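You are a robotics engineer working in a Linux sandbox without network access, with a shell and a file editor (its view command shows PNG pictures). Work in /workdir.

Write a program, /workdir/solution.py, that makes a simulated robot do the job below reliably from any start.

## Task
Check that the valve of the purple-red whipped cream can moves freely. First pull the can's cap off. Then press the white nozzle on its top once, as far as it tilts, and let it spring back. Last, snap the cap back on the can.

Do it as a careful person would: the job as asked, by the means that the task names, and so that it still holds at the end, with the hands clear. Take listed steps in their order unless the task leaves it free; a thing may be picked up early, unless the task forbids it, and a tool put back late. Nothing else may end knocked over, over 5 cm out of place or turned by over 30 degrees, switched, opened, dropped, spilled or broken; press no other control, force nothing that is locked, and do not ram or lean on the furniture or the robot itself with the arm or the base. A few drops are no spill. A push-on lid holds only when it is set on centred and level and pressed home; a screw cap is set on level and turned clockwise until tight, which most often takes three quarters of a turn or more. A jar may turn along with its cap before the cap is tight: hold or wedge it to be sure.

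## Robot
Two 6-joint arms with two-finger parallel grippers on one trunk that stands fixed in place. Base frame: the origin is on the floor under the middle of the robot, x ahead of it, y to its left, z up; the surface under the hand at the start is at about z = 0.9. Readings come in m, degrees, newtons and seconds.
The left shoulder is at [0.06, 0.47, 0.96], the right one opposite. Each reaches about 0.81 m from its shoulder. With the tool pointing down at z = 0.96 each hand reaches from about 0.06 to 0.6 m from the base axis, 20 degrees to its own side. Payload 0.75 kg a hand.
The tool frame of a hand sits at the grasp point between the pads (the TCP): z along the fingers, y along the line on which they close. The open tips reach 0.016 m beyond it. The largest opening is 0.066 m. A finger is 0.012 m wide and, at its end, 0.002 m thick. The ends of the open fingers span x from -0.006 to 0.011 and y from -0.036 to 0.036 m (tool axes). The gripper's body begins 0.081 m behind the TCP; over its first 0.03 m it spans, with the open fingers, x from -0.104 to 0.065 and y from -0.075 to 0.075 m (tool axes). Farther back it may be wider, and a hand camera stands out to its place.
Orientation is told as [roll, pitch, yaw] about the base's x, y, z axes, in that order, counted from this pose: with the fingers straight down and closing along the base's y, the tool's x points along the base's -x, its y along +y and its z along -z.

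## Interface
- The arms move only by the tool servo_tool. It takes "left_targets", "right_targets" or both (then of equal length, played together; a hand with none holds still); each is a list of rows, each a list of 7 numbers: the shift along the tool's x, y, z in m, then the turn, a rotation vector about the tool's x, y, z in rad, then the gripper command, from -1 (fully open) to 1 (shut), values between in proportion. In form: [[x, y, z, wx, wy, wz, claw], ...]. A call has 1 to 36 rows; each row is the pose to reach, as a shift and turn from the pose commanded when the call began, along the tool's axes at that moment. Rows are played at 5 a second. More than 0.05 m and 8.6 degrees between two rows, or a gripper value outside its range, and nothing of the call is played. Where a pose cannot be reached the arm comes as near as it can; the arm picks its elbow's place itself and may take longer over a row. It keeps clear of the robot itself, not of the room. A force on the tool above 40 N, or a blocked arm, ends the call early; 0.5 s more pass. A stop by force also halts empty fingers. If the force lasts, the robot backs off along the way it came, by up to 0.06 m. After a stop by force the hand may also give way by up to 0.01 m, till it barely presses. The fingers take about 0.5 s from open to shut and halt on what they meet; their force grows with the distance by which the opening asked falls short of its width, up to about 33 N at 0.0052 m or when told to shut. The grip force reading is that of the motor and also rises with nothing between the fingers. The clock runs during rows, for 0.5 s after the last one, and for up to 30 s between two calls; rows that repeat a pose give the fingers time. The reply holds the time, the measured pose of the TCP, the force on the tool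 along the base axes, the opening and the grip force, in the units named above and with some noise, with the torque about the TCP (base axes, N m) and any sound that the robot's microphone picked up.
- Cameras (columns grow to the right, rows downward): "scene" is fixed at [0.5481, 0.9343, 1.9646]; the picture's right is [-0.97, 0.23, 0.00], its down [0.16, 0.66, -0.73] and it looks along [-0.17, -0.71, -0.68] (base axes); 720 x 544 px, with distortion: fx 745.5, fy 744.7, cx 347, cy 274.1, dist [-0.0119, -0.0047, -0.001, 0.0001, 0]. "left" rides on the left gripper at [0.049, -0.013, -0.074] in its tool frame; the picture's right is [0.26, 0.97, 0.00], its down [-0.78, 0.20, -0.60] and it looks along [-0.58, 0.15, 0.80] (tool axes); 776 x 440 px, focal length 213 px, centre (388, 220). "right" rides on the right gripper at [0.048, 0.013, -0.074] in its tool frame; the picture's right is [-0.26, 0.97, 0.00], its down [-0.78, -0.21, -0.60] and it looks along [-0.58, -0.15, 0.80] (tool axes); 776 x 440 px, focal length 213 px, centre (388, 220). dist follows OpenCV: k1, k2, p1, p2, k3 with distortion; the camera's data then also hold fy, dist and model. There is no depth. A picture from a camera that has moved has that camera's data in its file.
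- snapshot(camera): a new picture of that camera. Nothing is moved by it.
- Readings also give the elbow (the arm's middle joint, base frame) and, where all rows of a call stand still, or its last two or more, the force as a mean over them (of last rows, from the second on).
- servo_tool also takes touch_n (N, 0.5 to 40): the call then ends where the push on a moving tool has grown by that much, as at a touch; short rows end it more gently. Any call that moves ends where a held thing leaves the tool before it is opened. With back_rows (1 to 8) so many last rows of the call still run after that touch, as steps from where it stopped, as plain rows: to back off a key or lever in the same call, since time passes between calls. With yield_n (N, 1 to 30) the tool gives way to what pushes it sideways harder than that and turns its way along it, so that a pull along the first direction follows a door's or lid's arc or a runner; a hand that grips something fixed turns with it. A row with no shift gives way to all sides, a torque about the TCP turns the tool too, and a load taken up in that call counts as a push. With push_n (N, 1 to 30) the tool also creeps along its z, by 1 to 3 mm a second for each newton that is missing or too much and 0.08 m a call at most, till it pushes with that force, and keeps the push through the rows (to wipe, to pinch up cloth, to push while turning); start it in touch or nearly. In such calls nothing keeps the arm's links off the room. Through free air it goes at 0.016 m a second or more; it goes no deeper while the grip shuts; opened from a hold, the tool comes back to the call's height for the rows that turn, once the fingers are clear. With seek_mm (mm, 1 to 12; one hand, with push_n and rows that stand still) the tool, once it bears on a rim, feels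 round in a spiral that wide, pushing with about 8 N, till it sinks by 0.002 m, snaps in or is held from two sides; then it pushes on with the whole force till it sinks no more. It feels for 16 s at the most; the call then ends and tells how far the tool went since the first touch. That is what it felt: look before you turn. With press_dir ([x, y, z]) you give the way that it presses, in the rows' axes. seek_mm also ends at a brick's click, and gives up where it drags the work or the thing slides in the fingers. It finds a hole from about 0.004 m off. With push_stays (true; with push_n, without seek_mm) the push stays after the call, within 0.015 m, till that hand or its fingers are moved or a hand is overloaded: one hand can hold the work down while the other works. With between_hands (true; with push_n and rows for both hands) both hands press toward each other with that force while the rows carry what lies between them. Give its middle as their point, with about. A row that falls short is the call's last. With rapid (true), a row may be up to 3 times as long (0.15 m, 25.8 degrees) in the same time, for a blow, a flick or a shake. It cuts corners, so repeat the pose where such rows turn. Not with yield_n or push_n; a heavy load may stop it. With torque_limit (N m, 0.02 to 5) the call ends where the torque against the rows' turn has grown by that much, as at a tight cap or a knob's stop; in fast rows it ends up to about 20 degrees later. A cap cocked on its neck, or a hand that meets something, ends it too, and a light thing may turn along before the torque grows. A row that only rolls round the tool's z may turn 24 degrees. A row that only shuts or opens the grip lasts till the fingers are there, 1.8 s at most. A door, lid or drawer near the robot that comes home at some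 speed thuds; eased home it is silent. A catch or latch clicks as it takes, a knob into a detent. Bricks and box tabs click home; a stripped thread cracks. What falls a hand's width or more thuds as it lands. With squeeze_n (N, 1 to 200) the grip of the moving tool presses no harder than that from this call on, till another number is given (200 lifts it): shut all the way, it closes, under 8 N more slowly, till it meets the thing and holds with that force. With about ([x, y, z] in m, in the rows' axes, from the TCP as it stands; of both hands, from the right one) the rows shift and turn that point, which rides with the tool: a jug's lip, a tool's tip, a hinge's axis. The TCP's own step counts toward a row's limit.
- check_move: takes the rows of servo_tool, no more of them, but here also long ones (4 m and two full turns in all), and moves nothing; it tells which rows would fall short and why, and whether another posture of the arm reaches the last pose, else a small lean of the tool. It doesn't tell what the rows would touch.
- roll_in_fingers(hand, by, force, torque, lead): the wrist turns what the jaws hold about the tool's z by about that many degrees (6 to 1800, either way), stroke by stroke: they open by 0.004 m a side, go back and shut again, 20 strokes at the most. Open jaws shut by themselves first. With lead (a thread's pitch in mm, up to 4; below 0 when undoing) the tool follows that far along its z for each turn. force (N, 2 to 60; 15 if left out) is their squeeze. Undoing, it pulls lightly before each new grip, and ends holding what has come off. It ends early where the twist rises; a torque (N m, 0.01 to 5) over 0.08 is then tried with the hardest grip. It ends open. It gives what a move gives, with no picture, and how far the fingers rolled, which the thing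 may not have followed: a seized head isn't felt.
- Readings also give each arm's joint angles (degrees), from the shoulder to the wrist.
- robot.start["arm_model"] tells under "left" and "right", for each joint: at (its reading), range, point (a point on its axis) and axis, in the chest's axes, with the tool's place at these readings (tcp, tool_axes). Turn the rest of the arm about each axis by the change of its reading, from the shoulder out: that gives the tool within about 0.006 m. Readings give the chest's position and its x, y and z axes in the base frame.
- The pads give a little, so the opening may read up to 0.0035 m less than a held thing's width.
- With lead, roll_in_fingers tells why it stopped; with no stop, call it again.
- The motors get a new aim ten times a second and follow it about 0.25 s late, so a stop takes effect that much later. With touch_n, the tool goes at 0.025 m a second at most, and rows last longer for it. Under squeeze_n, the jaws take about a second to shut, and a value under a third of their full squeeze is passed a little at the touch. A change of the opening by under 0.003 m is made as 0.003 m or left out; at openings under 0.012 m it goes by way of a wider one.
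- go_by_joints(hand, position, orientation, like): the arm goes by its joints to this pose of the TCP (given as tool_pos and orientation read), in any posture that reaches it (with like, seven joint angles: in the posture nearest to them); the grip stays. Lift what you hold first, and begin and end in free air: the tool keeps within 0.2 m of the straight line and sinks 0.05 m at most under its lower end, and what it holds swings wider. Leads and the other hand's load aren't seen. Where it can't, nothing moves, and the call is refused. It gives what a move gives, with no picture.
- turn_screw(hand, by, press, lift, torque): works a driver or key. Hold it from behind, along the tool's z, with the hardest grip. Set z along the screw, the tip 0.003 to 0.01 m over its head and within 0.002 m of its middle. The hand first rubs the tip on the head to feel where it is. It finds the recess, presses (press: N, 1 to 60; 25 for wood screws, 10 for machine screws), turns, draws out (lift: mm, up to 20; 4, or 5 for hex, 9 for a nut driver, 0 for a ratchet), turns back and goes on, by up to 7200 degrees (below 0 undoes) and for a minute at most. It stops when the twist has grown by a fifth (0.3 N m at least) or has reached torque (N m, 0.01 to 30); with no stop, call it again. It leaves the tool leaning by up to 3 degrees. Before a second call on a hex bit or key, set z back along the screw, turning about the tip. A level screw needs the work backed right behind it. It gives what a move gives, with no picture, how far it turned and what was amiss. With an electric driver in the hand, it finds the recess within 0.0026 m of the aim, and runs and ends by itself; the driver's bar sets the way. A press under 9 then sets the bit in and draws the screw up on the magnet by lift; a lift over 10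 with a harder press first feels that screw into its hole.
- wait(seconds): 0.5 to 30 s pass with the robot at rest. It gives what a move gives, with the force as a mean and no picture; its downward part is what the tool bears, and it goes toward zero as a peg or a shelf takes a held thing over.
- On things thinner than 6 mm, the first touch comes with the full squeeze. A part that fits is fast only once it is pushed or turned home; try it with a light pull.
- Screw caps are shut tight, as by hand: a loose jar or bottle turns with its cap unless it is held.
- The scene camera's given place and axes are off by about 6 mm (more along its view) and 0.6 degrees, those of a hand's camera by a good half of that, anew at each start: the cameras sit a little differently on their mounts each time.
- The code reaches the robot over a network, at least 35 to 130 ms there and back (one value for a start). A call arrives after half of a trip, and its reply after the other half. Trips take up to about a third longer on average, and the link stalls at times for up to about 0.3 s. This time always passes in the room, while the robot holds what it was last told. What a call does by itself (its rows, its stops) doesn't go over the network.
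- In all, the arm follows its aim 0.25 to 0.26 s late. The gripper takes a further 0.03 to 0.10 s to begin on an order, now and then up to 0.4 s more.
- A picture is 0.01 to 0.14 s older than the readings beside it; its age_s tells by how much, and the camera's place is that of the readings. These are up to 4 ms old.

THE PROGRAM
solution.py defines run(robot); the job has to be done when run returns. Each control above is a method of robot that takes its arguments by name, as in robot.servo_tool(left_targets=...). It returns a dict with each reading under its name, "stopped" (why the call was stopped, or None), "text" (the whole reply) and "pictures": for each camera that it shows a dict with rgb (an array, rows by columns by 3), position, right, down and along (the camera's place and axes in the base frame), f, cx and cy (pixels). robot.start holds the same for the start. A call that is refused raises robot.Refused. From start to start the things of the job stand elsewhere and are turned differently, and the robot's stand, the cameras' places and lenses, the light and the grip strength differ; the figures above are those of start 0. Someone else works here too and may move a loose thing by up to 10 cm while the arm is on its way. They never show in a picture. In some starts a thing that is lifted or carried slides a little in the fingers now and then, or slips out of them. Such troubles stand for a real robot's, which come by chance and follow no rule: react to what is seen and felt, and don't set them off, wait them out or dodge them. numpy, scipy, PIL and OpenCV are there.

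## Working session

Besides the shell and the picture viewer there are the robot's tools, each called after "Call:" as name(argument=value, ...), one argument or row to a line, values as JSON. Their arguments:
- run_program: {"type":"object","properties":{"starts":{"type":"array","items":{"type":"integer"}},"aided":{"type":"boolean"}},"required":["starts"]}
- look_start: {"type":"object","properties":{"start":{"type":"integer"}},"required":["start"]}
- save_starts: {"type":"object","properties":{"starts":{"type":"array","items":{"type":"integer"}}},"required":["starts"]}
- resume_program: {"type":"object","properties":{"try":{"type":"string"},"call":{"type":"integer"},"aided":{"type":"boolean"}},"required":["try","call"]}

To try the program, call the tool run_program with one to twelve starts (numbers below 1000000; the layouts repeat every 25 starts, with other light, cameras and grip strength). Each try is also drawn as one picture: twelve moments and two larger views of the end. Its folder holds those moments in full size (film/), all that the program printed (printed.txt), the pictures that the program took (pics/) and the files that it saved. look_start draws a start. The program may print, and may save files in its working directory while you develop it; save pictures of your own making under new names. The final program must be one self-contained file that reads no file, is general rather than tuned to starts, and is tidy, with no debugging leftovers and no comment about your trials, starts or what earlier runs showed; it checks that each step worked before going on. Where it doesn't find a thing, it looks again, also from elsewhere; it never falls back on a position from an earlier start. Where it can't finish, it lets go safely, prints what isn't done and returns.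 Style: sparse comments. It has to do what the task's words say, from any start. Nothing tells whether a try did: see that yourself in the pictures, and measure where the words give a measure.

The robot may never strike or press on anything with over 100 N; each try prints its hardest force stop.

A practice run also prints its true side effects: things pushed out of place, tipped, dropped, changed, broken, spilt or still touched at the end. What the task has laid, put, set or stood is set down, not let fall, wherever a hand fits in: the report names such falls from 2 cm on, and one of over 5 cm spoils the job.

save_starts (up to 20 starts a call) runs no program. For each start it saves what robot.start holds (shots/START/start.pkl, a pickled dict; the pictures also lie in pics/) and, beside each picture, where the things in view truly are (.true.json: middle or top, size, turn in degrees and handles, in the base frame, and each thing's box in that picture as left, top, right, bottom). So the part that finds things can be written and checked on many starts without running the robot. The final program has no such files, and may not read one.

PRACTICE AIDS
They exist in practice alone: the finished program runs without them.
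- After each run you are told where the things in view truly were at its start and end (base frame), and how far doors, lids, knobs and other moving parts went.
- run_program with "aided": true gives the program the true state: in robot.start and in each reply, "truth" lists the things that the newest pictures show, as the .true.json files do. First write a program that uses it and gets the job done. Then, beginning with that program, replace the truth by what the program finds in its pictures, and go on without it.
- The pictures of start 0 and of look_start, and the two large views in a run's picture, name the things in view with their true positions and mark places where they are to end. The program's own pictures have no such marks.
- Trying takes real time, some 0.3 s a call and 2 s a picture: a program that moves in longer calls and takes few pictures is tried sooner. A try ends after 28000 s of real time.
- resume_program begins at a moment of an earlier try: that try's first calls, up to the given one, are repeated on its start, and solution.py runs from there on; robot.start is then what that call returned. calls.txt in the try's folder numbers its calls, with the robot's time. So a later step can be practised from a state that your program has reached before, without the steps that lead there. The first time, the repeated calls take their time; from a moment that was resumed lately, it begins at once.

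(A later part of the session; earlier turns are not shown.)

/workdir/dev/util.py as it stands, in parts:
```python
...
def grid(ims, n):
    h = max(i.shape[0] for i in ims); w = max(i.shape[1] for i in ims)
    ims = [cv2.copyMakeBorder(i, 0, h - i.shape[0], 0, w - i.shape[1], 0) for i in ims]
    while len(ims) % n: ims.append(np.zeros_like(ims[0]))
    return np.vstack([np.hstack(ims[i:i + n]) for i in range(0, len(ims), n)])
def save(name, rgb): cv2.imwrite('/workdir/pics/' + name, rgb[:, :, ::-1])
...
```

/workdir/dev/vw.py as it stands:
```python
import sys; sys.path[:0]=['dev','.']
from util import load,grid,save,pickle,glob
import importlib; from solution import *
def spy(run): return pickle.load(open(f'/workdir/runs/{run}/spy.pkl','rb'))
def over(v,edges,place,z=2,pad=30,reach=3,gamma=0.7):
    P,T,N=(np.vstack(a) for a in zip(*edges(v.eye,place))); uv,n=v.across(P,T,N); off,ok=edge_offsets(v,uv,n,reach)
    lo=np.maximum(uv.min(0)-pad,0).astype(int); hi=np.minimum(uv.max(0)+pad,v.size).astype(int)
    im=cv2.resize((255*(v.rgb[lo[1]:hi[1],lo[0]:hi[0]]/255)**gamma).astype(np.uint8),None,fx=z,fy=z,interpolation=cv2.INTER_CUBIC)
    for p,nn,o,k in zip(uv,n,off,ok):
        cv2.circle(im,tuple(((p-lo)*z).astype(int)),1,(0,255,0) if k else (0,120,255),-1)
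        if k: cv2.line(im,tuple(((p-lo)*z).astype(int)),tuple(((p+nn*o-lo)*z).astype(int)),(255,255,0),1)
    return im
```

```bash
cd /workdir && cat > dev/lg.sh <<'EOF'
#!/bin/bash
# usage: lg.sh run [from-call]
sed -n "/^#${2:-1} /,\$p" /workdir/runs/$1/log.txt | grep -v " snap \|^  File\|^    [a-z~^]\|Traceback\|^ *~*^" | sed 's/\[ */[/g; s/  */ /g; s/\.0 / /g' | cut -c1-${3:-190}
EOF
chmod +x dev/lg.sh; dev/lg.sh 017_start22; echo; dev/lg.sh 017_start23 28; echo; dev/lg.sh 017_start17 18
```

```text
#2 survey/travel l t=2.6 p=[391.4 60.8 1115.8] F=[-10 12 -6] op=65.9 can=[497 -67 984]/0/-177 cap=[497 -67 1088]/0/-177 
 mount [-1. -0.5 -4. ]
 loc can [88 76 76 76 24] seat=[509.2 -45.8 1040. ] lean=[7.8 5.7] moved=[16.7 21.7 -24.5]
 zero l [0. -0.3 -0.8 -6.2 -0.4 -4.3] seat=[527.8 -36.9 1058.5] lean=[0.1 0.8]
#4 survey/travel r t=6.5 p=[377.4 -173.5 1112.1] F=[11 10 7] op=65.9 can=[497 -67 984]/0/-177 cap=[497 -67 1088]/0/-177 
 mount [0.8 2.8 5. ]
 loc can [81 94 94 94 94] seat=[498.7 -59.4 1073.9] lean=[-1.4 -1. ] moved=[6.2 8.1 9.4]
 zero r [-0. 0.1 0.2 0.2 1.4 0.1] seat=[494.8 -62.6 1064.5] lean=[-0.1 -0.1]
 PLAN turn=-173 holder=left cost=4.1 side=1 askew=16 [0.1 -57.7 0. ] [0.1 43. 34. ] [2.9 91. 18. ]
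#6 take_can/travel l t=11.2 p=[482.4 53.7 1055.6] F=[2 -3 6] op=65.9 can=[497 -67 984]/0/-177 cap=[497 -67 1088]/0/-177 
#7 take_can/travel r t=12.5 p=[424.5 -130.1 1098.1] F=[2 2 9] op=65.9 can=[497 -67 984]/0/-177 cap=[497 -67 1088]/0/-177 
 loc can [85 98 98 98 98] seat=[492.1 -64. 1065.3] lean=[-0.5 -0.6] moved=[-2.7 -1.4 0.8]
 zero r [-0. -0. -0.3 0.4 2.4 -0.2] seat=[490.9 -64.4 1065.4] lean=[-0.1 -0.1]
 loc can [82 79 79 79 22] seat=[523.9 -59.1 1058.8] lean=[2.2 0.9] moved=[-3.9 -22.2 0.3]
 zero l [0. 0.4 -0.2 -4. -3.5 -8.7] seat=[523.9 -58.5 1061.8] lean=[-0.8 1.5]
#10 move/follow l t=15.6 p=[507.9 -12.3 1057.7] F=[-14 14 -1] op=65.9 can=[497 -67 984]/0/-177 cap=[497 -67 1088]/0/-177 
 move miss=[-0.1 1.1 -3.9] 0.3deg q=[44 28 89 -23 -28 32]
 loc can [82 73 73 73 73] seat=[521.6 -55.1 1061. ] lean=[0.2 0.1] moved=[-2.3 3.4 -0.8]
 zero l [0. 0.2 0.1 -4. -3.5 -8.8] seat=[520.9 -54.6 1061.6] lean=[0.1 0. ]
#12 move/follow l t=17.7 p=[529.3 -47.6 1062.7] F=[-14 18 0] op=65.9 can=[497 -67 984]/0/-177 cap=[497 -67 1088]/0/-177 
 move miss=[0.1 0.8 -0.1] 0.3deg q=[45 35 76 -28 -20 38]
 loc can [67 72 72 72 72] seat=[520.9 -54.2 1062. ] lean=[0.2 -1.1] moved=[0.1 0.4 0.4]
 zero l [0. 0.2 0. -3.9 -3.6 -8.7] seat=[520.9 -54.2 1062.9] lean=[0.2 -1. ]
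#14 move/follow l t=20.7 p=[528.7 -49.3 1021.6] F=[3 -4 6] op=65.9 can=[497 -67 984]/0/-177 cap=[497 -67 1088]/0/-177 
#15 move/follow l t=21.9 p=[529.7 -47.8 1019. ] F=[12 -12 -2] op=65.9 can=[497 -67 984]/0/-177 cap=[497 -67 1088]/0/-177 
 move miss=[0.5 -0.4 -0.1] 0.3deg q=[45 38 78 -23 -24 33]
#16 relax/bear l t=23.1 p=[529.3 -48. 1018.8] F=[-2 2 0] op=65.9 can=[497 -67 984]/0/-177 cap=[497 -67 1088]/0/-177 
#17 take_can/grip l t=24.7 p=[530.2 -47.4 1018.8] F=[2 -2 0] op=63.3 can=[498 -66 984]/0/-177 cap=[498 -66 1088]/0/-177 
#18 take_can/bear l t=26.7 p=[529.7 -47.6 1018.9] F=[3 -5 22] op=63.3 can=[498 -66 984]/0/-177 cap=[498 -66 1088]/0/-177 
 loc can [80 93 93 93 93] seat=[491.7 -63.8 1065.3] lean=[-0.3 -0.2] moved=[0.8 0.7 -0.1]
#20 move/follow r t=29 p=[464.3 -88.5 1081.4] F=[-11 -13 -6] op=65.9 can=[498 -66 984]/0/-177 cap=[498 -66 1088]/0/-177 
 move miss=[-0.9 0. -3.5] 0.6deg q=[44 7 96 -3 19 4]
 loc can [74 84 84 84 84] seat=[490.7 -64.4 1065.5] lean=[0.4 0.2] moved=[-1. -0.7 0.2]
#22 move/follow r t=31.1 p=[493.9 -62.4 1084.1] F=[-14 -13 -5] op=65.9 can=[498 -66 984]/0/-177 cap=[498 -66 1088]/0/-177 
#23 move/follow r t=32.3 p=[494.6 -61.9 1085.5] F=[-14 -12 -7] op=65.9 can=[498 -66 984]/0/-177 cap=[498 -66 1088]/0/-177 
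 move miss=[0.4 0.3 0.3] 0.6deg q=[43 14 85 1 23 -1]
 loc can [74 79 79 79 79] seat=[490.3 -64.3 1065.7] lean=[0.8 0.4] moved=[-0.4 0.1 0.2]
#25 relax/bear r t=33.8 p=[494.6 -62. 1085.6] F=[-5 -2 -3] op=65.9 can=[498 -66 984]/0/-177 cap=[498 -66 1088]/0/-177 
#26 pull_cap/grip r t=35.4 p=[494.3 -61.6 1085.8] F=[-6 -3 0] op=33.3 can=[498 -66 984]/0/-177 cap=[498 -66 1088]/0/-177 
 loc can [72 73 73 73 73] seat=[490.4 -64.3 1066. ] lean=[0.7 0.4] moved=[0. 0. 0.3]
#28 pull_cap/tug r t=36.9 p=[492.8 -62.3 1086.2] F=[-15 -14 -13] op=33.7 can=[497 -67 984]/1/-176 cap=[496 -67 1088]/1/-176 
#29 pull_cap/tug r t=38 p=[492.7 -62.3 1086.3] F=[-18 -14 -18] op=33.7 can=[497 -67 984]/1/-176 cap=[496 -67 1088]/1/-176 
#30 pull_cap/tug r t=39.2 p=[496.9 -60. 1100.6] F=[-1 -2 -7] op=33.7 can=[497 -66 984]/0/-176 cap=[499 -65 1102]/2/-176 ['heard: pop'] 
#31 move/follow r t=40.8 p=[497.1 -62.9 1128.8] F=[-1 -2 -10] op=33.7 can=[497 -66 984]/0/-176 cap=[500 -68 1130]/3/-177 
 move miss=[2.3 -1.6 -4.8] 1.0deg q=[43 14 75 -1 34 1]
 loc cap [93 78 78 78 78] seat=[492.8 -65.5 1108.7] lean=[-1.3 -1.5] moved=[0.3 0.6 -0.5]
 CAP [12.9 0.3 8.6] [-45.3 -0.2 -35.1]
#33 move/follow r t=44.9 p=[544.2 -63.5 1136.9] F=[-28 -10 -9] op=33.7 can=[497 -66 984]/0/-176 cap=[543 -70 1143]/25/-121 noz=-0.0,0 
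 move miss=[0.7 0.7 -2.2] 0.5deg q=[24 37 46 67 68 -92]
#34 move/follow r t=46.2 p=[544.4 -64.2 1113.1] F=[29 13 5] op=33.7 can=[497 -66 984]/0/-176 cap=[543 -71 1119]/25/-121 noz=-0.0,-0 
 move miss=[1.3 0.4 -0.3] 0.4deg q=[24 36 52 69 66 -97]
 loc body [17 50 48 48 50] None
<run_path>.Lost: the can isn't where it was

#28 pull_cap/tug l t=35.1 p=[391.9 98.7 1079.8] F=[-9 10 -20] op=35.1 can=[393 97 984]/1/-176 cap=[391 98 1088]/1/-176 
#29 pull_cap/tug l t=36.3 p=[394. 96. 1093.] F=[-3 0 -10] op=35.1 can=[394 96 984]/0/-176 cap=[393 95 1101]/2/-176 ['heard: pop'] 
#30 move/follow l t=37.8 p=[395.3 99. 1126.3] F=[-2 0 -10] op=35.1 can=[394 96 984]/0/-176 cap=[394 98 1135]/4/-176 
 move miss=[-0. 2. -0.3] 0.4deg q=[48 -1 91 0 43 -2]
 loc cap [94 90 90 90 90] seat=[394.4 97.5 1111.5] lean=[-1. 1.] moved=[-0.3 -0.1 -0. ]
 CAP [11.1 -0.1 10.6] [-41.2 -0.3 -39.9]
#32 move/follow l t=41 p=[437.6 99.7 1134.8] F=[-16 8 -10] op=35.1 can=[394 96 984]/0/-176 cap=[435 100 1144]/15/139 noz=-0.0,-0 
 move miss=[-1.5 -2.9 -0.7] 0.3deg q=[32 10 77 42 61 -79]
#33 move/follow l t=42.5 p=[440.3 102.7 1112.7] F=[15 -10 7] op=35.1 can=[394 96 984]/0/-176 cap=[437 103 1121]/16/139 noz=-0.0,0 
 move miss=[1.5 -0. 2.2] 0.4deg q=[31 10 81 44 58 -82]
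 loc body [43 91 91 62 91] seat=[394.7 96. 1065.7] lean=[-0. -0.5] moved=[0.8 -0.1 1.6]
#35 move/follow l t=44.1 p=[429.7 99.6 1106. ] F=[18 -10 6] op=35.1 can=[394 96 984]/0/-176 cap=[427 99 1115]/15/139 noz=0.0,0 
#36 move/follow l t=45.2 p=[427.5 98.3 1106.9] F=[16 -9 4] op=35.1 can=[394 96 984]/0/-176 cap=[425 98 1116]/15/139 noz=0.0,0 
 move miss=[-0.4 0. -0.6] 0.3deg q=[33 9 84 43 56 -82]
 loc body [48 92 92 72 92] seat=[394.6 95.9 1065.8] lean=[-0. -0.9] moved=[-0.1 -0.1 0.1]
#38 move/follow l t=46.8 p=[425.8 96.9 1107.3] F=[17 -9 5] op=35.1 can=[394 96 984]/0/-176 cap=[423 97 1116]/15/139 noz=0.0,0 
#39 move/follow l t=48 p=[425.1 97.3 1108.1] F=[16 -10 5] op=35.1 can=[394 96 984]/0/-176 cap=[422 97 1117]/15/139 noz=0.0,0 
 move miss=[0.1 0.4 0.6] 0.2deg q=[33 8 84 43 56 -82]
#40 relax/bear l t=49.1 p=[425.4 97.2 1108.3] F=[2 -2 0] op=35.1 can=[394 96 984]/0/-176 cap=[423 97 1117]/15/139 noz=0.0,-0 
#41 press_nozzle/bear l t=50.3 p=[422.5 94.5 1108.3] F=[6 -3 2] op=35.1 can=[394 96 984]/0/-176 cap=[420 95 1117]/15/138 noz=0.0,-0 
 loc body [38 92 92 92 92] None
<run_path>.Lost: the can isn't where it was

#18 take_can/grip r t=26.6 p=[637.7 -7.7 1028. ] F=[-6 -4 1] op=63.4 can=[599 12 984]/0/-92 cap=[599 12 1088]/0/-92 
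#19 take_can/bear r t=28.6 p=[636.8 -7.1 1027.9] F=[1 0 22] op=63.4 can=[599 12 984]/0/-92 cap=[599 12 1088]/0/-92 
 loc can [80 82 82 82 82] seat=[602.1 28.2 1066.5] lean=[0.3 -0.8] moved=[1.1 -0.5 -0.2]
#21 move/follow l t=30.8 p=[584.4 61.3 1085.2] F=[-16 10 -1] op=66 can=[599 12 984]/0/-92 cap=[599 12 1088]/0/-92 
 move miss=[1.3 0.4 -3.1] 0.7deg q=[31 27 73 71 24 -74]
 loc can [81 81 81 81 81] seat=[602.8 28. 1066.2] lean=[0.3 -1.1] moved=[0.7 -0.2 -0.4]
#23 move/follow l t=32.9 p=[604. 25.7 1088.1] F=[-18 11 -2] op=66 can=[599 12 984]/0/-92 cap=[599 12 1088]/0/-92 
#24 move/follow l t=34 p=[604. 25.9 1088.7] F=[-18 10 -2] op=66 can=[599 12 984]/0/-92 cap=[599 12 1088]/0/-92 
#25 move/follow l t=35.2 p=[605. 27. 1088.9] F=[-17 7 0] op=66 can=[599 12 984]/0/-92 cap=[599 12 1088]/0/-92 
 move miss=[0.3 0.9 0.8] 0.3deg q=[33 36 58 58 26 -60]
 loc can [77 78 78 78 78] seat=[603.3 27.9 1066.4] lean=[0.4 -0.7] moved=[0.5 -0.1 0.2]
#27 relax/bear l t=36.7 p=[604.7 27. 1088.5] F=[-9 4 -4] op=66 can=[599 12 984]/0/-92 cap=[599 12 1088]/0/-92 
#28 pull_cap/grip l t=38.2 p=[605. 27.3 1088.9] F=[-10 4 0] op=33.7 can=[599 12 984]/0/-92 cap=[599 12 1088]/0/-92 
 loc can [72 73 73 73 73] seat=[603.6 28. 1066.5] lean=[0.4 -0.7] moved=[0.3 0.1 0.1]
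#30 pull_cap/tug l t=39.7 p=[604.3 26.6 1089.1] F=[-22 11 -9] op=33.7 can=[599 12 984]/0/-92 cap=[599 12 1088]/0/-92 
#31 pull_cap/tug l t=40.8 p=[604.6 25.8 1089.5] F=[-27 15 -11] op=33.7 can=[599 12 984]/0/-92 cap=[599 12 1088]/0/-93 
#32 pull_cap/tug l t=42 p=[604.5 25.2 1089.8] F=[-29 17 -14] op=33.7 can=[599 12 984]/0/-92 cap=[600 12 1088]/0/-93 
<run_path>.Trouble: the cap doesn't come off
```

```bash
cd /workdir && python3 - <<'EOF'
import sys; sys.path[:0]=['dev','.']
from vw import *
S=spy('017_start22'); S2=spy('017_start23'); S3=spy('017_start17')
g=lambda o:(255*(list(o['pictures'].values())[0]['rgb']/255.)**0.7).astype(np.uint8)[::-1,::-1]
save('o.png',grid([g(S[35]),g(S2[42]),g(S[32]),g(S3[29])],2))
EOF
```

```text
(no output)
```

View /workdir/pics/o.png

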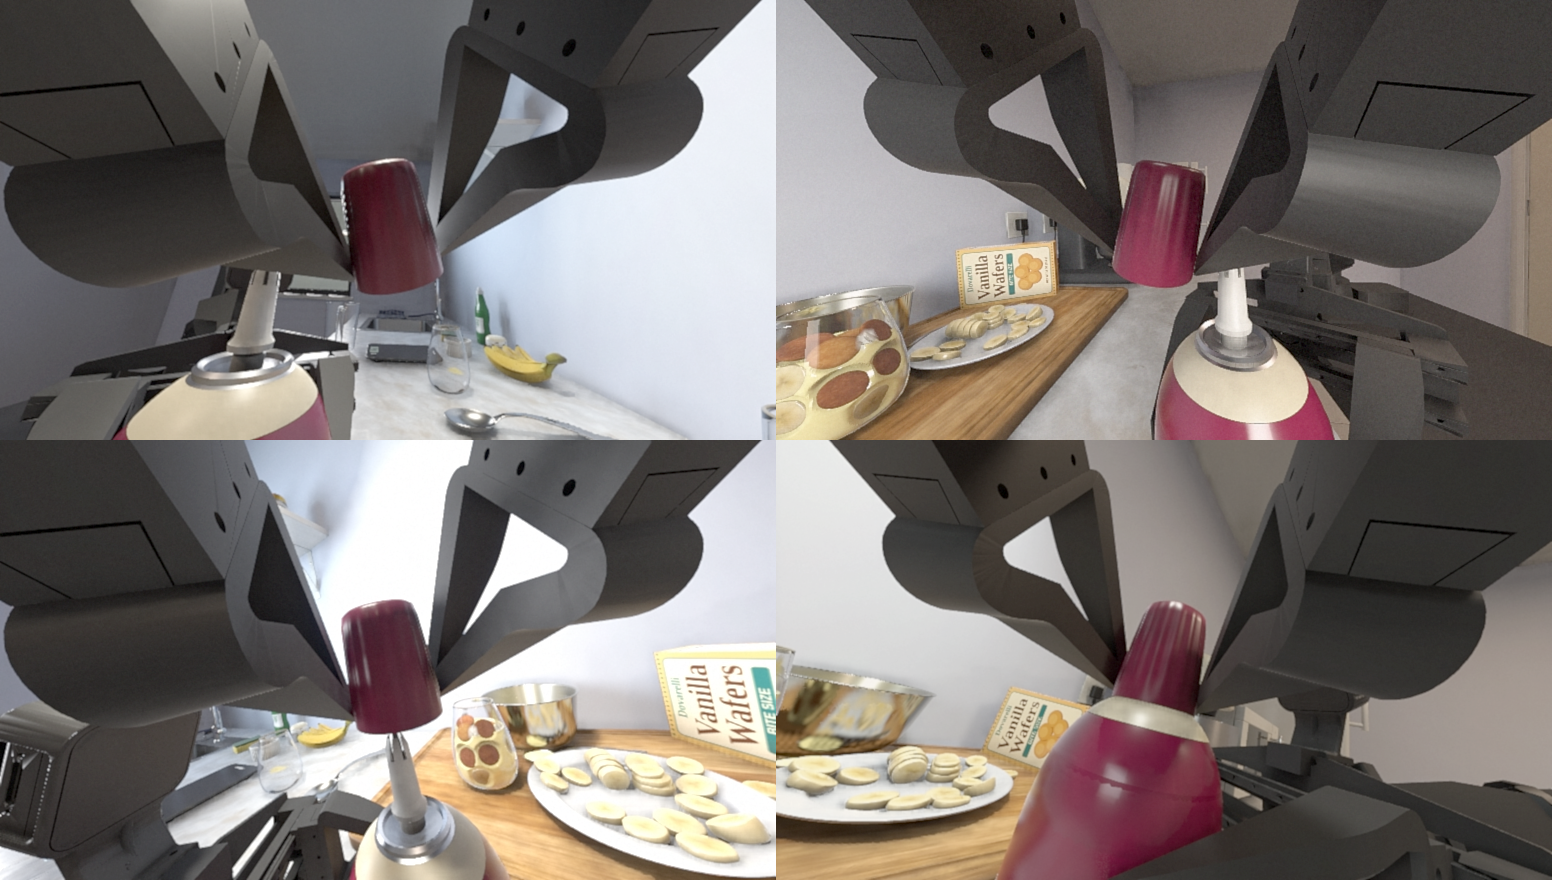

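```bash
cd /workdir && cat src/a_see.py
```

```text
"""Pull the cap off the whipped cream can, tilt its nozzle once, and snap the cap back on."""
from collections import namedtuple
from itertools import permutations, product

import cv2
import numpy as np
from scipy.ndimage import map_coordinates
from scipy.optimize import least_squares
from scipy.spatial.transform import Rotation

UP = np.array([0.0, 0.0, 1.0])
HAND_DOWN = np.diag([-1.0, 1.0, -1.0])
COUNTER = 0.9
SEAT = 0.1645
FINGERTIP = np.array([0.0035, 0, 0.016])

# Profiles as (radius, height), with heights counted from where the cap's rim sits.
BODY = np.array([(32.5, -160), (32.5, -34.5), (31.6, -26.5), (30.1, -19.5), (27.1, -12.5), (24.4, -8)]) / 1000
CAP = np.array([(17.2, 0), (15.1, 36), (14.1, 40.2), (12.8, 42), (6, 42.5), (0.5, 42.7)]) / 1000
NOZZLE_TOP = 0.034
NOZZLE_RADIUS = 0.004
# The pale labels, in degrees round the can from the side that the nozzle is pressed toward.
LABELS = ((101, 165), (207, 327))

Place = namedtuple("Place", "seat axis")
Shape = namedtuple("Shape", "probes edges")


class Trouble(Exception):
    pass


class Lost(Trouble):
    pass


def unit(v):
    return v / np.linalg.norm(v, axis=-1, keepdims=True)


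def wrap(degrees):
    return (degrees + 180) % 360 - 180


def heading(degrees):
    angle = np.radians(degrees)
    return np.stack([np.cos(angle), np.sin(angle), 0 * angle], -1)


def bearing(v):
    return np.degrees(np.arctan2(v[1], v[0]))


def swing(a, b):
    """The shortest rotation that takes direction a to direction b."""
    normal = np.cross(a, b)
    sine = np.linalg.norm(normal)
    return Rotation.from_rotvec(normal * np.arctan2(sine, a @ b) / max(sine, 1e-9)).as_matrix()


def pointing(azimuth, dip, roll=0.0):
    upright = Rotation.from_euler("yz", [dip - 90, azimuth], degrees=True).as_matrix()
    return upright @ HAND_DOWN @ Rotation.from_euler("z", roll, degrees=True).as_matrix()


class View:
    def __init__(self, picture):
        u, _, v = np.linalg.svd(np.array([picture[key] for key in ("right", "down", "along")], float))
        self.axes, self.eye = u @ v, np.array(picture["position"])
        self.focal = np.array([picture["f"], picture.get("fy", picture["f"])])
        self.centre = np.array([picture["cx"], picture["cy"]])
        self.dist = np.array(picture.get("dist", np.zeros(5)), float)
        self.rgb = np.asarray(picture["rgb"]).astype(np.float32)
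        self.size = np.array(self.rgb.shape[1::-1])
        r, g, b = cv2.split(cv2.GaussianBlur(self.rgb, (0, 0), 0.8))
        hue = (b - g) / (np.abs(r - g) + 6)
        strength = np.clip(((r - g) / (r + g + 12) - 0.04) / 0.18, 0, 1)
        self.red = strength * np.clip(hue / 0.16 + 1, 0, 1) * (hue < 0.9)

    def project(self, points):
        local = (points - self.eye) @ self.axes.T
        xy = local[..., :2] / np.maximum(local[..., 2:], 1e-3)
        if self.dist.any():
            k1, k2, p1, p2, k3 = self.dist
            xy = np.clip(xy, -1.5, 1.5)
            rr = (xy * xy).sum(-1, keepdims=True)
            xy = xy * (1 + rr * (k1 + rr * (k2 + rr * k3)) + 2 * xy @ [[p2], [p1]]) + rr * [p2, p1]
        return xy * self.focal + self.centre

    def inside(self, pixels):
        return ((pixels > 4) & (pixels < self.size - 4)).all(-1)

    def across(self, points, tangents, normals):
        """Pixels of points on an edge, and the outward direction across the edge there."""
        pixels = self.project(points)
        out = unit(self.project(points + 1e-4 * unit(tangents)) - pixels + 1e-9)[:, ::-1] * [1, -1]
        facing = ((self.project(points + 1e-4 * normals) - pixels) * out).sum(1)
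        return pixels, out * np.where(facing < 0, -1, 1)[:, None]


def sample(image, pixels):
    if image.ndim == 3:
        return np.stack([sample(image[..., i], pixels) for i in range(3)], -1)
    return map_coordinates(image, [pixels[..., 1] - 0.5, pixels[..., 0] - 0.5], order=1, mode="nearest")


def lattice(span, step):
    span, step = np.broadcast_to(span, 3), np.broadcast_to(step, 3)
    ticks = [np.arange(-(s // d), s // d + 1) * d for s, d in zip(span, step)]
    return np.stack(np.meshgrid(*ticks), -1).reshape(-1, 3)


def finger_edges(opening):
    """Points, tangents and outward normals of the fingers' outline, in tool axes."""
    edges = []
    for side in (1, -1):
        for start, along, normal, length, count in (
            ((-0.005, 0, 0), (-0.38, 0.11 * side, -1), (-1, 0, 0), 0.04, 12),
            ((0.005, 0.0003 * side, 0), (0.19, 0.44 * side, -1), (0, side, 0), 0.034, 12),
            ((-0.006, 0, 0), (1, 0, 0), (0, 0, 1), 0.009, 4),
        ):
            tip = FINGERTIP + [0, side * opening / 2, 0] + start
            edges += [(tip + d * np.array(along), along, normal) for d in np.linspace(0.003, length, count)]
    return np.array(edges, float).transpose(1, 0, 2)


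def mount_error(shots):
    """How far a hand camera sits from its given place, in its own axes, by the outline of the fingers."""
    best = np.zeros(3)
    for span, step, blur in ((0.0121, 0.001, 1.8), (0.00101, 0.00025, 0.7)):
        shifts = best + lattice(np.array([1, 1, 2]) * span, np.array([1, 1, 2]) * step)
        score = -0.05 * ((shifts / [0.01, 0.01, 0.02]) ** 2).sum(1)
        for view, position, rotation, opening in shots:
            points, tangents, normals = finger_edges(opening) @ rotation.T
            out = view.across(points + position, tangents, normals)[1] * blur
            grey = cv2.GaussianBlur(np.sqrt(view.rgb.mean(2)), (0, 0), blur / 2)
            pixels = view.project(points + position - (shifts @ view.axes)[:, None])
            rise = sample(grey, pixels + out) - sample(grey, pixels - out)
            score += np.sqrt(np.maximum(rise, -0.4 * rise)).mean(1)
        best = shifts[np.argmax(score)]
    return best


def stations(profile, count):
    """Radius, height and outward normal at points spread along a profile."""
    at = (np.arange(count) + 0.5) / count * (len(profile) - 1)
    i = at.astype(int)
    along = profile[i + 1] - profile[i]
    return np.c_[profile[i] + along * (at - i)[:, None], unit(along)[:, ::-1] * [1, -1]]


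def facing(eye, place):
    """The eye's distance from the axis and height along it, and the directions toward it and to the side."""
    height = (eye - place.seat) @ place.axis
    toward = eye - place.seat - np.multiply.outer(height, place.axis)
    return np.linalg.norm(toward, axis=-1), height, unit(toward), np.cross(place.axis, unit(toward))


def flanks(eye, place, profile, count):
    distance, height, toward, side = facing(eye, place)
    r, z, nr, nz = np.tile(stations(profile, count), (2, 1)).T
    angle = np.arccos(np.clip((nr * r + nz * (z - height)) / (nr * distance), -1, 1)) * np.repeat([1, -1], count)
    out = np.outer(np.cos(angle), toward) + np.outer(np.sin(angle), side)
    points = place.seat + out * r[:, None] + np.outer(z, place.axis)
    normals = out * nr[:, None] + np.outer(nz, place.axis)
    return points, np.cross(normals, points - eye), normals


def hoop(eye, place, ring, sign, count):
    toward, side = facing(eye, place)[2:]
    angle = np.radians(np.linspace(-60, 60, count))
    out = np.outer(np.cos(angle), toward) + np.outer(np.sin(angle), side)
    points = place.seat + out * ring[0] + place.axis * ring[1]
    return points, np.cross(place.axis, out), np.tile(sign * place.axis, (count, 1))


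def crown(eye, place, profile, count):
    toward, side = facing(eye, place)[2:]
    sight = unit(place.seat + place.axis * profile[-1, 1] - eye)
    angle = np.radians(np.linspace(-60, 60, count))
    normals = np.outer(np.cos(angle), np.cross(side, sight)) + np.outer(np.sin(angle), side)
    r, z = stations(profile, 24)[:, :2].T
    for _ in range(2):
        out = unit(normals - np.outer(normals @ place.axis, place.axis) - 1e-6 * toward)
        rays = place.seat + out[:, None] * r[:, None] + np.outer(z, place.axis) - eye
        rays = rays[np.arange(count), np.argmax((rays * normals[:, None]).sum(2) / (rays @ sight), 1)]
        normals = unit(normals - unit(rays) * (normals * unit(rays)).sum(1)[:, None])
    return eye + rays, np.cross(normals, rays), normals


def body_edges(eye, place):
    return [flanks(eye, place, BODY[:2], 30), flanks(eye, place, BODY[1:], 20), hoop(eye, place, BODY[-1], 1, 30)]


def cap_edges(eye, place):
    return [flanks(eye, place, CAP[:2], 20), crown(eye, place, CAP[1:], 14), hoop(eye, place, CAP[0], -1, 20)]


def can_edges(eye, place):
    return body_edges(eye, place) + cap_edges(eye, place)


def edge_offsets(view, pixels, out, reach):
    """How far outward of each pixel the red ends, and how clear that edge is."""
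    steps = np.arange(-reach - 3, reach + 3.1, 0.5)
    line = pixels[:, None] + out[:, None] * steps[:, None]
    colour = sum(sample(view.rgb, line + a * (out[:, ::-1] * [1, -1])[:, None]) for a in (-1, 0, 1)) / 3
    red = sample(view.red, line)
    jump = np.linalg.norm(colour[:, 7:-5] + colour[:, 8:-4] - colour[:, 5:-7] - colour[:, 4:-8], axis=2) / 2
    drop = np.maximum(red[:, :-12], red[:, 3:-9]) - np.maximum(red[:, 12:], red[:, 10:-2])
    steps = steps[6:-6]
    score = np.sqrt(jump) * np.clip(drop + (0.5 if reach < 5 else 0.2), 0, 1) * (1 - 0.4 * (steps / reach) ** 2)
    rows = np.arange(len(pixels))[:, None]
    peak = np.clip(np.argmax(score, 1), 1, len(steps) - 2)
    for _ in range(3):
        peak = np.clip(peak + np.argmax(jump[rows, peak[:, None] + [-1, 0, 1]], 1) - 1, 1, len(steps) - 2)
    a, b, c = jump[rows, peak[:, None] + [-1, 0, 1]].T
    offsets = steps[peak] + 0.25 * np.clip((c - a) / np.maximum(2 * b - a - c, 1e-3), -1, 1)
    found = (score.max(1) > 1) & (b > 8) & (b >= a) & (b >= c) & view.inside(pixels + out * offsets[:, None])
    return offsets, found * np.sqrt(np.minimum(b / 50, 1))


def fit(view, edges, guess, lean):
    """The place whose outline best matches the picture, and the share of that outline that is matched."""
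    place = guess
    prior = np.diag(1 / np.array([0.02, 0.02, 0.02, lean, lean]) ** 2)
    for reach in (10, 6, 4, 3, 3):
        points, tangents, normals = (np.vstack(part) for part in zip(*edges(view.eye, place)))
        pixels, out = view.across(points, tangents, normals)
        offsets, found = edge_offsets(view, pixels, out, reach)
        hinges = np.array(facing(view.eye, place)[2:])
        moves = [*np.eye(3), *(np.cross(hinge, points - place.seat) for hinge in hinges)]
        slopes = np.stack([((view.project(points + 1e-5 * m) - pixels) * out).sum(1) / 1e-5 for m in moves], 1)
        back = np.r_[guess.seat - place.seat, hinges @ np.cross(place.axis, guess.axis)]
        change = np.zeros(5)
        for width in np.geomspace(reach, max(reach / 5, 0.5), 6):
            weighted = slopes.T * found / (1 + ((offsets - slopes @ change) / width) ** 2) ** 2
            change = np.linalg.solve(weighted @ slopes + prior, weighted @ offsets + prior @ back)
        place = Place(place.seat + change[:3], unit(place.axis + np.cross(change[3:] @ hinges, place.axis)))
    matched = found / (1 + (offsets - slopes @ change) ** 4)
    return place, matched.sum() / max(view.inside(pixels).sum(), len(pixels) / 3)


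def patch(profile, count, weight, angles=(-55, -25, 0, 25, 55), margin=0.0):
    """Probes (toward the eye, sideways, up, weight) at these angles round a profile."""
    r, z = stations(profile, count)[:, :2].T + [[margin], [0]]
    share = np.full(count, weight / count / len(angles))
    return np.vstack([np.c_[r * x, r * y, z, share] for x, y, _ in heading(np.array(angles))])


def border(profile, count, weight):
    return np.vstack([patch(profile, count, weight * share, (-77, 77), margin)
                      for margin, share in ((-0.0025, 1), (0.0025, -0.5), (0.007, -0.5))])


SHOULDER = np.vstack([(BODY[0, 0], -0.058), BODY[2:-1]])
BODY_PROBES = np.vstack([patch(SHOULDER, 6, 0.4), border(SHOULDER, 6, 0.35), border(BODY[:2], 8, 0.25),
                         patch(np.array([BODY[-1], CAP[0]]), 1, -0.2)])
CAP_PROBES = np.vstack([patch(CAP[:2], 5, 0.5), border(CAP[:3], 6, 0.5), patch(CAP[-3:] + [0, 0.006], 2, -0.2)])
CAPPED_CAN = Shape(np.vstack([BODY_PROBES * [1, 1, 1, 0.65], CAP_PROBES * [1, 1, 1, 0.35]]), can_edges)
OPEN_CAN = Shape(BODY_PROBES, body_edges)
LONE_CAP = Shape(CAP_PROBES, cap_edges)


def search(view, probes, guess, span, leans=(0,)):
    """The place within span of the guess where the picture's red best fills the probes, and its score."""
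    red = np.pad(cv2.GaussianBlur(view.red, (0, 0), 1.0), 1)
    core = probes[probes[:, 3] > 0, 2][:5]
    found = []

    def redness(points):
        pixels = np.clip(view.project(points) + 1, 0, view.size + 1).astype(int)
        return red[pixels[..., 1], pixels[..., 0]]

    for lean in leans:
        seat, reach = guess.seat, np.array(span)
        axis = unit(guess.axis + np.radians(lean) * facing(view.eye, guess)[3])
        for step in (0.006, 0.003, 0.0015):
            seats = seat + lattice(reach, step)
            likely = sum(redness(seats + axis * z) for z in core) + 0.05 * np.cos(np.arange(len(seats)))
            seats = seats[np.argsort(-likely)[:6000]]
            toward, side = facing(view.eye, Place(seats, axis))[2:]
            frames = np.stack([toward, side, np.broadcast_to(axis, side.shape)], 1)
            score = redness(seats[:, None] + probes[:, :3] @ frames) @ probes[:, 3]
            score -= 0.02 * (((seats - guess.seat) / np.maximum(span, 0.02)) ** 2).sum(1)
            seat, reach = seats[np.argmax(score)], np.minimum(reach, 2.01 * step)
        found.append((Place(seat, axis), score.max()))
    return max(found, key=lambda pair: pair[1])


def locate(view, shape, guess, span, leans=(0,), lean=0.015):
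    """Where a shape stands near the guess, or None."""
    rough, score = search(view, shape.probes, guess, span, leans)
    # Glossy flanks look pale, so the red alone makes the can seem farther away than it is.
    starts = [Place(rough.seat + (view.eye - rough.seat) * nearer, rough.axis) for nearer in (0, 0.05, 0.1)]
    place, match = max((fit(view, shape.edges, start, lean) for start in [*starts, guess]), key=lambda pair: pair[1])
    return place if score > 0.4 and match > 0.35 else None


def label_turn(sightings):
    """The bearing of the side that the nozzle is to be pressed toward, read from the labels."""
    angles = np.arange(0, 360, 3.0)
    pale = np.zeros(len(angles))
    for view, place in sightings:
        out = heading(angles) @ swing(UP, place.axis).T
        points = place.seat + out * BODY[0, 0] + np.linspace(-0.118, -0.064, 10)[:, None, None] * place.axis
        pixels = view.project(points)
        seen = view.inside(pixels) * np.clip(out @ facing(view.eye, place)[2] - 0.35, 0, 0.3)
        red = sample(view.red, pixels)
        pale += (seen * ((1 - red) * np.clip(sample(view.rgb[..., 1], pixels) / 40 - 1, 0, 1) - red)).sum(0)
    label = sum((angles > low) & (angles < high) for low, high in LABELS) * 2 - 1
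    score = np.array([pale @ np.roll(label, i) for i in range(len(angles))])
    weights = np.exp(score - score.max())
    best = angles[np.argmax(score)]
    return bearing((weights * (np.abs(wrap(angles - best)) < 30)) @ heading(angles))
```

```bash
cd /workdir && cat src/b_arm.py
```

```text
def into(pose, place):
    return Place((place.seat - pose[0]) @ pose[1], place.axis @ pose[1])


def out_of(pose, place):
    return Place(pose[0] + pose[1] @ place.seat, pose[1] @ place.axis)


class Arm:
    """One arm: its kinematics, its friction, and what its camera has seen of the can."""

    JOINTS = [0, 1, 3, 4, 5, 6]
    SLACK = np.radians([0.3, 1.8, 0.65, 0.4, 0.4, 0.4])
    STILL = np.radians([0.04, 0.06, 0.06, 0.2, 0.15, 0.2])
    ZERO_SPREAD = np.radians([1.5, 0.7, 1.2, 3.5, 3.5, 3.5])
    STIFFNESS = np.array([160, 220, 360, 150, 170, 150])

    def __init__(self, job, name):
        self.job, self.name = job, name
        start = job.robot.start
        model, chest = start["arm_model"][name], np.array(start["chest axes"])
        self.home, self.limits = np.radians(model["at"])[self.JOINTS], np.radians(model["range"])[self.JOINTS].T
        self.points = np.array(model["point"])[self.JOINTS] @ chest + start["chest position"]
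        self.hinges = unit(np.array(model["axis"])[self.JOINTS] @ chest)
        self.tcp = np.array(model["tcp"]) @ chest + start["chest position"]
        self.tool = Rotation.from_matrix((np.array(model["tool_axes"]) @ chest).T).as_matrix()
        self.zero, self.mount, self.looks = np.zeros(6), np.zeros(3), []
        self.lag, self.way, self.slack = np.zeros(6), np.ones(6), self.SLACK
        self.aim, self.claw = self.joints(), -1.0
        self.can = self.azimuth = self.dip = None

    def read(self, what):
        return np.array(self.job.reading[f"{self.name}_{what}"])

    def read_pose(self):
        turn = Rotation.from_euler("xyz", self.read("orientation"), degrees=True)
        return self.read("tool_pos"), turn.as_matrix() @ HAND_DOWN

    def joints(self):
        coarse = np.radians(self.read("joint angles"))[self.JOINTS]
        fine = self.solve(*self.read_pose(), coarse - self.zero)
        return coarse if fine is None else fine + self.zero

    def pose(self):
        return self.forward(self.joints())[:2]

    def forward(self, joints):
        """The hand's true position, rotation and Jacobian at these joint readings."""
        turn, shift, points, hinges = np.eye(3), np.zeros(3), [], []
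        steps = Rotation.from_rotvec(self.hinges * (joints + self.zero - self.home)[:, None]).as_matrix()
        for hinge, point, step in zip(self.hinges, self.points, steps):
            points.append(turn @ point + shift)
            hinges.append(turn @ hinge)
            shift, turn = shift + turn @ (point - step @ point), turn @ step
        position = turn @ self.tcp + shift
        return position, turn @ self.tool, np.hstack([np.cross(hinges, position - np.array(points)), hinges]).T

    def solve(self, position, rotation, joints):
        for _ in range(30):
            at, turned, jacobian = self.forward(joints)
            error = np.r_[position - at, Rotation.from_matrix(rotation @ turned.T).as_rotvec()]
            if np.abs(error).max() < 2e-5:
                return joints
            step = np.linalg.solve(jacobian.T @ jacobian + 1e-5 * np.eye(6), jacobian.T @ error)
            joints = np.clip(joints + step * min(1, 0.4 / np.abs(step).max()), *self.limits)
        return None

    def reach(self, position, rotation, joints):
        joints = self.solve(position, rotation, joints)
        if joints is None:
            raise Trouble(f"the {self.name} hand can't reach that far")
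        return joints

    def posture(self, position, rotation, wrist):
        """A first guess at the joints for a pose, with the elbow up and the wrist bent down (1) or up (-1)."""
        waist = bearing(position - 0.2 * rotation[:, 2] - self.points[0]) * self.hinges[0, 2]
        return np.radians([waist, 0, 110, 0, 35 * wrist, 0])

    def travel(self, position, rotation, wrist):
        before, aim = self.joints(), self.reach(position, rotation, self.posture(position, rotation, wrist))
        position, rotation, _ = self.forward(aim - self.zero)
        self.job.call("go_by_joints", hand=self.name, position=position.tolist(),
                      orientation=Rotation.from_matrix(rotation @ HAND_DOWN).as_euler("xyz", degrees=True).tolist(),
                      like=np.insert(np.degrees(aim), 2, 0).tolist())
        if self.job.reading["stopped"]:
            raise Trouble(f"the {self.name} hand met something")
        reached = self.joints()
        self.aim, self.lag, self.way = aim, aim - reached, np.where(reached < before, -1, 1)

    def play(self, aims):
        """Send the motors through these joint aims; False if the robot stopped them early."""
        origin, axes, _ = self.forward(self.aim - self.zero)
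        rows = []
        for aim in aims:
            position, rotation, _ = self.forward(aim - self.zero)
            turn = Rotation.from_matrix(axes.T @ rotation).as_rotvec()
            rows.append([*((position - origin) @ axes).tolist(), *turn.tolist(), self.claw])
        self.job.call("servo_tool", **{f"{self.name}_targets": rows})
        if not self.job.reading["stopped"]:
            self.aim = aims[-1]
        return not self.job.reading["stopped"]

    def ramp(self, aim, pace=0.015):
        stretch = np.abs(self.forward(aim)[2] @ (aim - self.aim))
        count = int(np.ceil(max(np.linalg.norm(stretch[:3]) / pace, np.linalg.norm(stretch[3:]) / 0.1, 1)))
        return list(np.linspace(self.aim, aim, count + 1)[1:])

    def grip(self, claw):
        self.claw = claw
        self.play([self.aim] * 4)
        return self.read("opening")

    def follow(self, path):
        """Lead the joints along a path through free air, taking up the slack of each one that turns round."""
        way, aims, led = self.way, [], np.zeros(6, bool)
        for last, joints in zip(path, path[1:]):
            going = np.abs(joints - last) * len(path) > 2 * self.STILL
            way, led = np.where(going, np.sign(joints - last), way), led | going
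            lag = self.lag + (way - self.way) * self.slack / 2
            aims = aims or self.ramp(np.where(led, last + lag, self.aim), 0.025)
            aims.append(np.where(led, joints + lag, self.aim))
        if not self.play(aims + aims[-1:]):
            raise Trouble(f"the {self.name} hand was stopped")
        reached = self.joints()
        stuck = np.abs(reached - path[0]) < 0.2 * np.abs(path[-1] - path[0])
        lag = np.where(led, self.aim - reached + stuck * way * 0.05 * self.SLACK, self.lag)
        slack = np.clip((self.slack + np.abs(lag - self.lag)) / 2, 0.3 * self.SLACK, 2 * self.SLACK)
        self.lag, self.way, self.slack = lag, way, np.where(way == self.way, self.slack, slack)

    def move(self, position, rotation, pace=0.012, trims=0):
        origin, axes = self.pose()
        turn = Rotation.from_matrix(axes.T @ rotation).as_rotvec()
        count = max(np.linalg.norm(position - origin) / pace, np.linalg.norm(turn) / 0.08)
        path = [self.joints()]
        if np.linalg.norm(position - origin) > 0.005 or np.linalg.norm(turn) > 0.015:
            for part in np.linspace(0, 1, min(int(count), 27) + 2)[1:]:
                step = Rotation.from_rotvec(turn * part).as_matrix()
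                path.append(self.reach(origin + (position - origin) * part, axes @ step, path[-1]))
            self.follow(path)
        for _ in range(trims):
            miss, joints = position - self.pose()[0], self.joints()
            step = np.r_[0.8 * np.linalg.solve(self.forward(joints)[2][:3, :3], miss), 0, 0, 0]
            if np.linalg.norm(miss) > 0.0008 and (np.abs(step) > self.STILL).any():
                self.follow([joints, joints + step])

    def resting(self, joints):
        """The aim at which the motors neither push nor pull at these joint angles."""
        return joints + self.lag - self.way * self.slack / 2

    def bear(self, joints, force):
        """Aim so far past these joint angles that the hand, held there, pushes with about this force."""
        bend = force @ self.forward(joints)[2][:3] / self.STIFFNESS
        aims = self.ramp(self.resting(joints) + bend + np.clip(bend, -self.slack / 2, self.slack / 2))
        return self.play(aims + aims[-1:] * 2)

    def relax(self):
        self.bear(self.joints(), np.zeros(3))

    def view(self, picture=None):
        view = View(picture or self.job.picture(self.name))
        camera = Place(view.eye + self.mount @ view.axes, view.axes)
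        (read_position, read_rotation), (position, rotation) = self.read_pose(), self.pose()
        view.eye = position + (camera.seat - read_position) @ read_rotation @ rotation.T
        view.axes = view.axes @ read_rotation @ rotation.T
        return view

    def calibrate(self):
        """Fit the joints' zero errors so that all looks show the free can upright, on the counter and in one place."""
        def misfit(zero):
            places = [out_of(self.forward(joints + zero - self.zero), seen) for joints, seen in self.looks]
            seats, axes = np.array(places).transpose(1, 0, 2)
            jumps = 4 * np.arctan(np.diff(seats, axis=0) / 0.008)
            return np.r_[zero / self.ZERO_SPREAD, axes[:, :2].ravel() / 0.02, jumps.ravel(),
                         (seats[:, 2] - COUNTER - SEAT) / 0.008]

        seen = into(self.pose(), self.can)
        self.looks.append((self.joints(), seen))
        self.zero = least_squares(misfit, self.zero, x_scale=self.ZERO_SPREAD).x
        self.can = out_of(self.pose(), seen)

    def beside(self, back, height):
        """The hand's pose that far short of the can's axis and that high over the cap's seat."""
        level = swing(UP, self.can.axis)
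        position = self.can.seat + level @ (height * UP - back * heading(self.azimuth))
        return position, level @ pointing(self.azimuth, self.dip)

    def track(self, shape, span=0.015):
        view = self.view()
        place = locate(view, shape, self.can, span)
        if place is None:
            raise Lost("the can isn't where it was")
        self.can = place
        return view

    def close_in(self, back, height, free):
        """Come up to the can's axis in steps, looking after each."""
        for back in (back, 0, 0, 0, 0):
            self.move(*self.beside(back, height), trims=0 if back else 2)
            self.track(CAPPED_CAN)
            if free:
                self.calibrate()
            miss = np.abs((self.beside(0, height)[0] - self.pose()[0]) @ self.pose()[1])
            if (miss < [0.002, 0.0012, 0.003]).all():
                return
        if (miss > [0.005, 0.003, 0.006]).any():
            raise Lost("the hand doesn't settle at the can")
```

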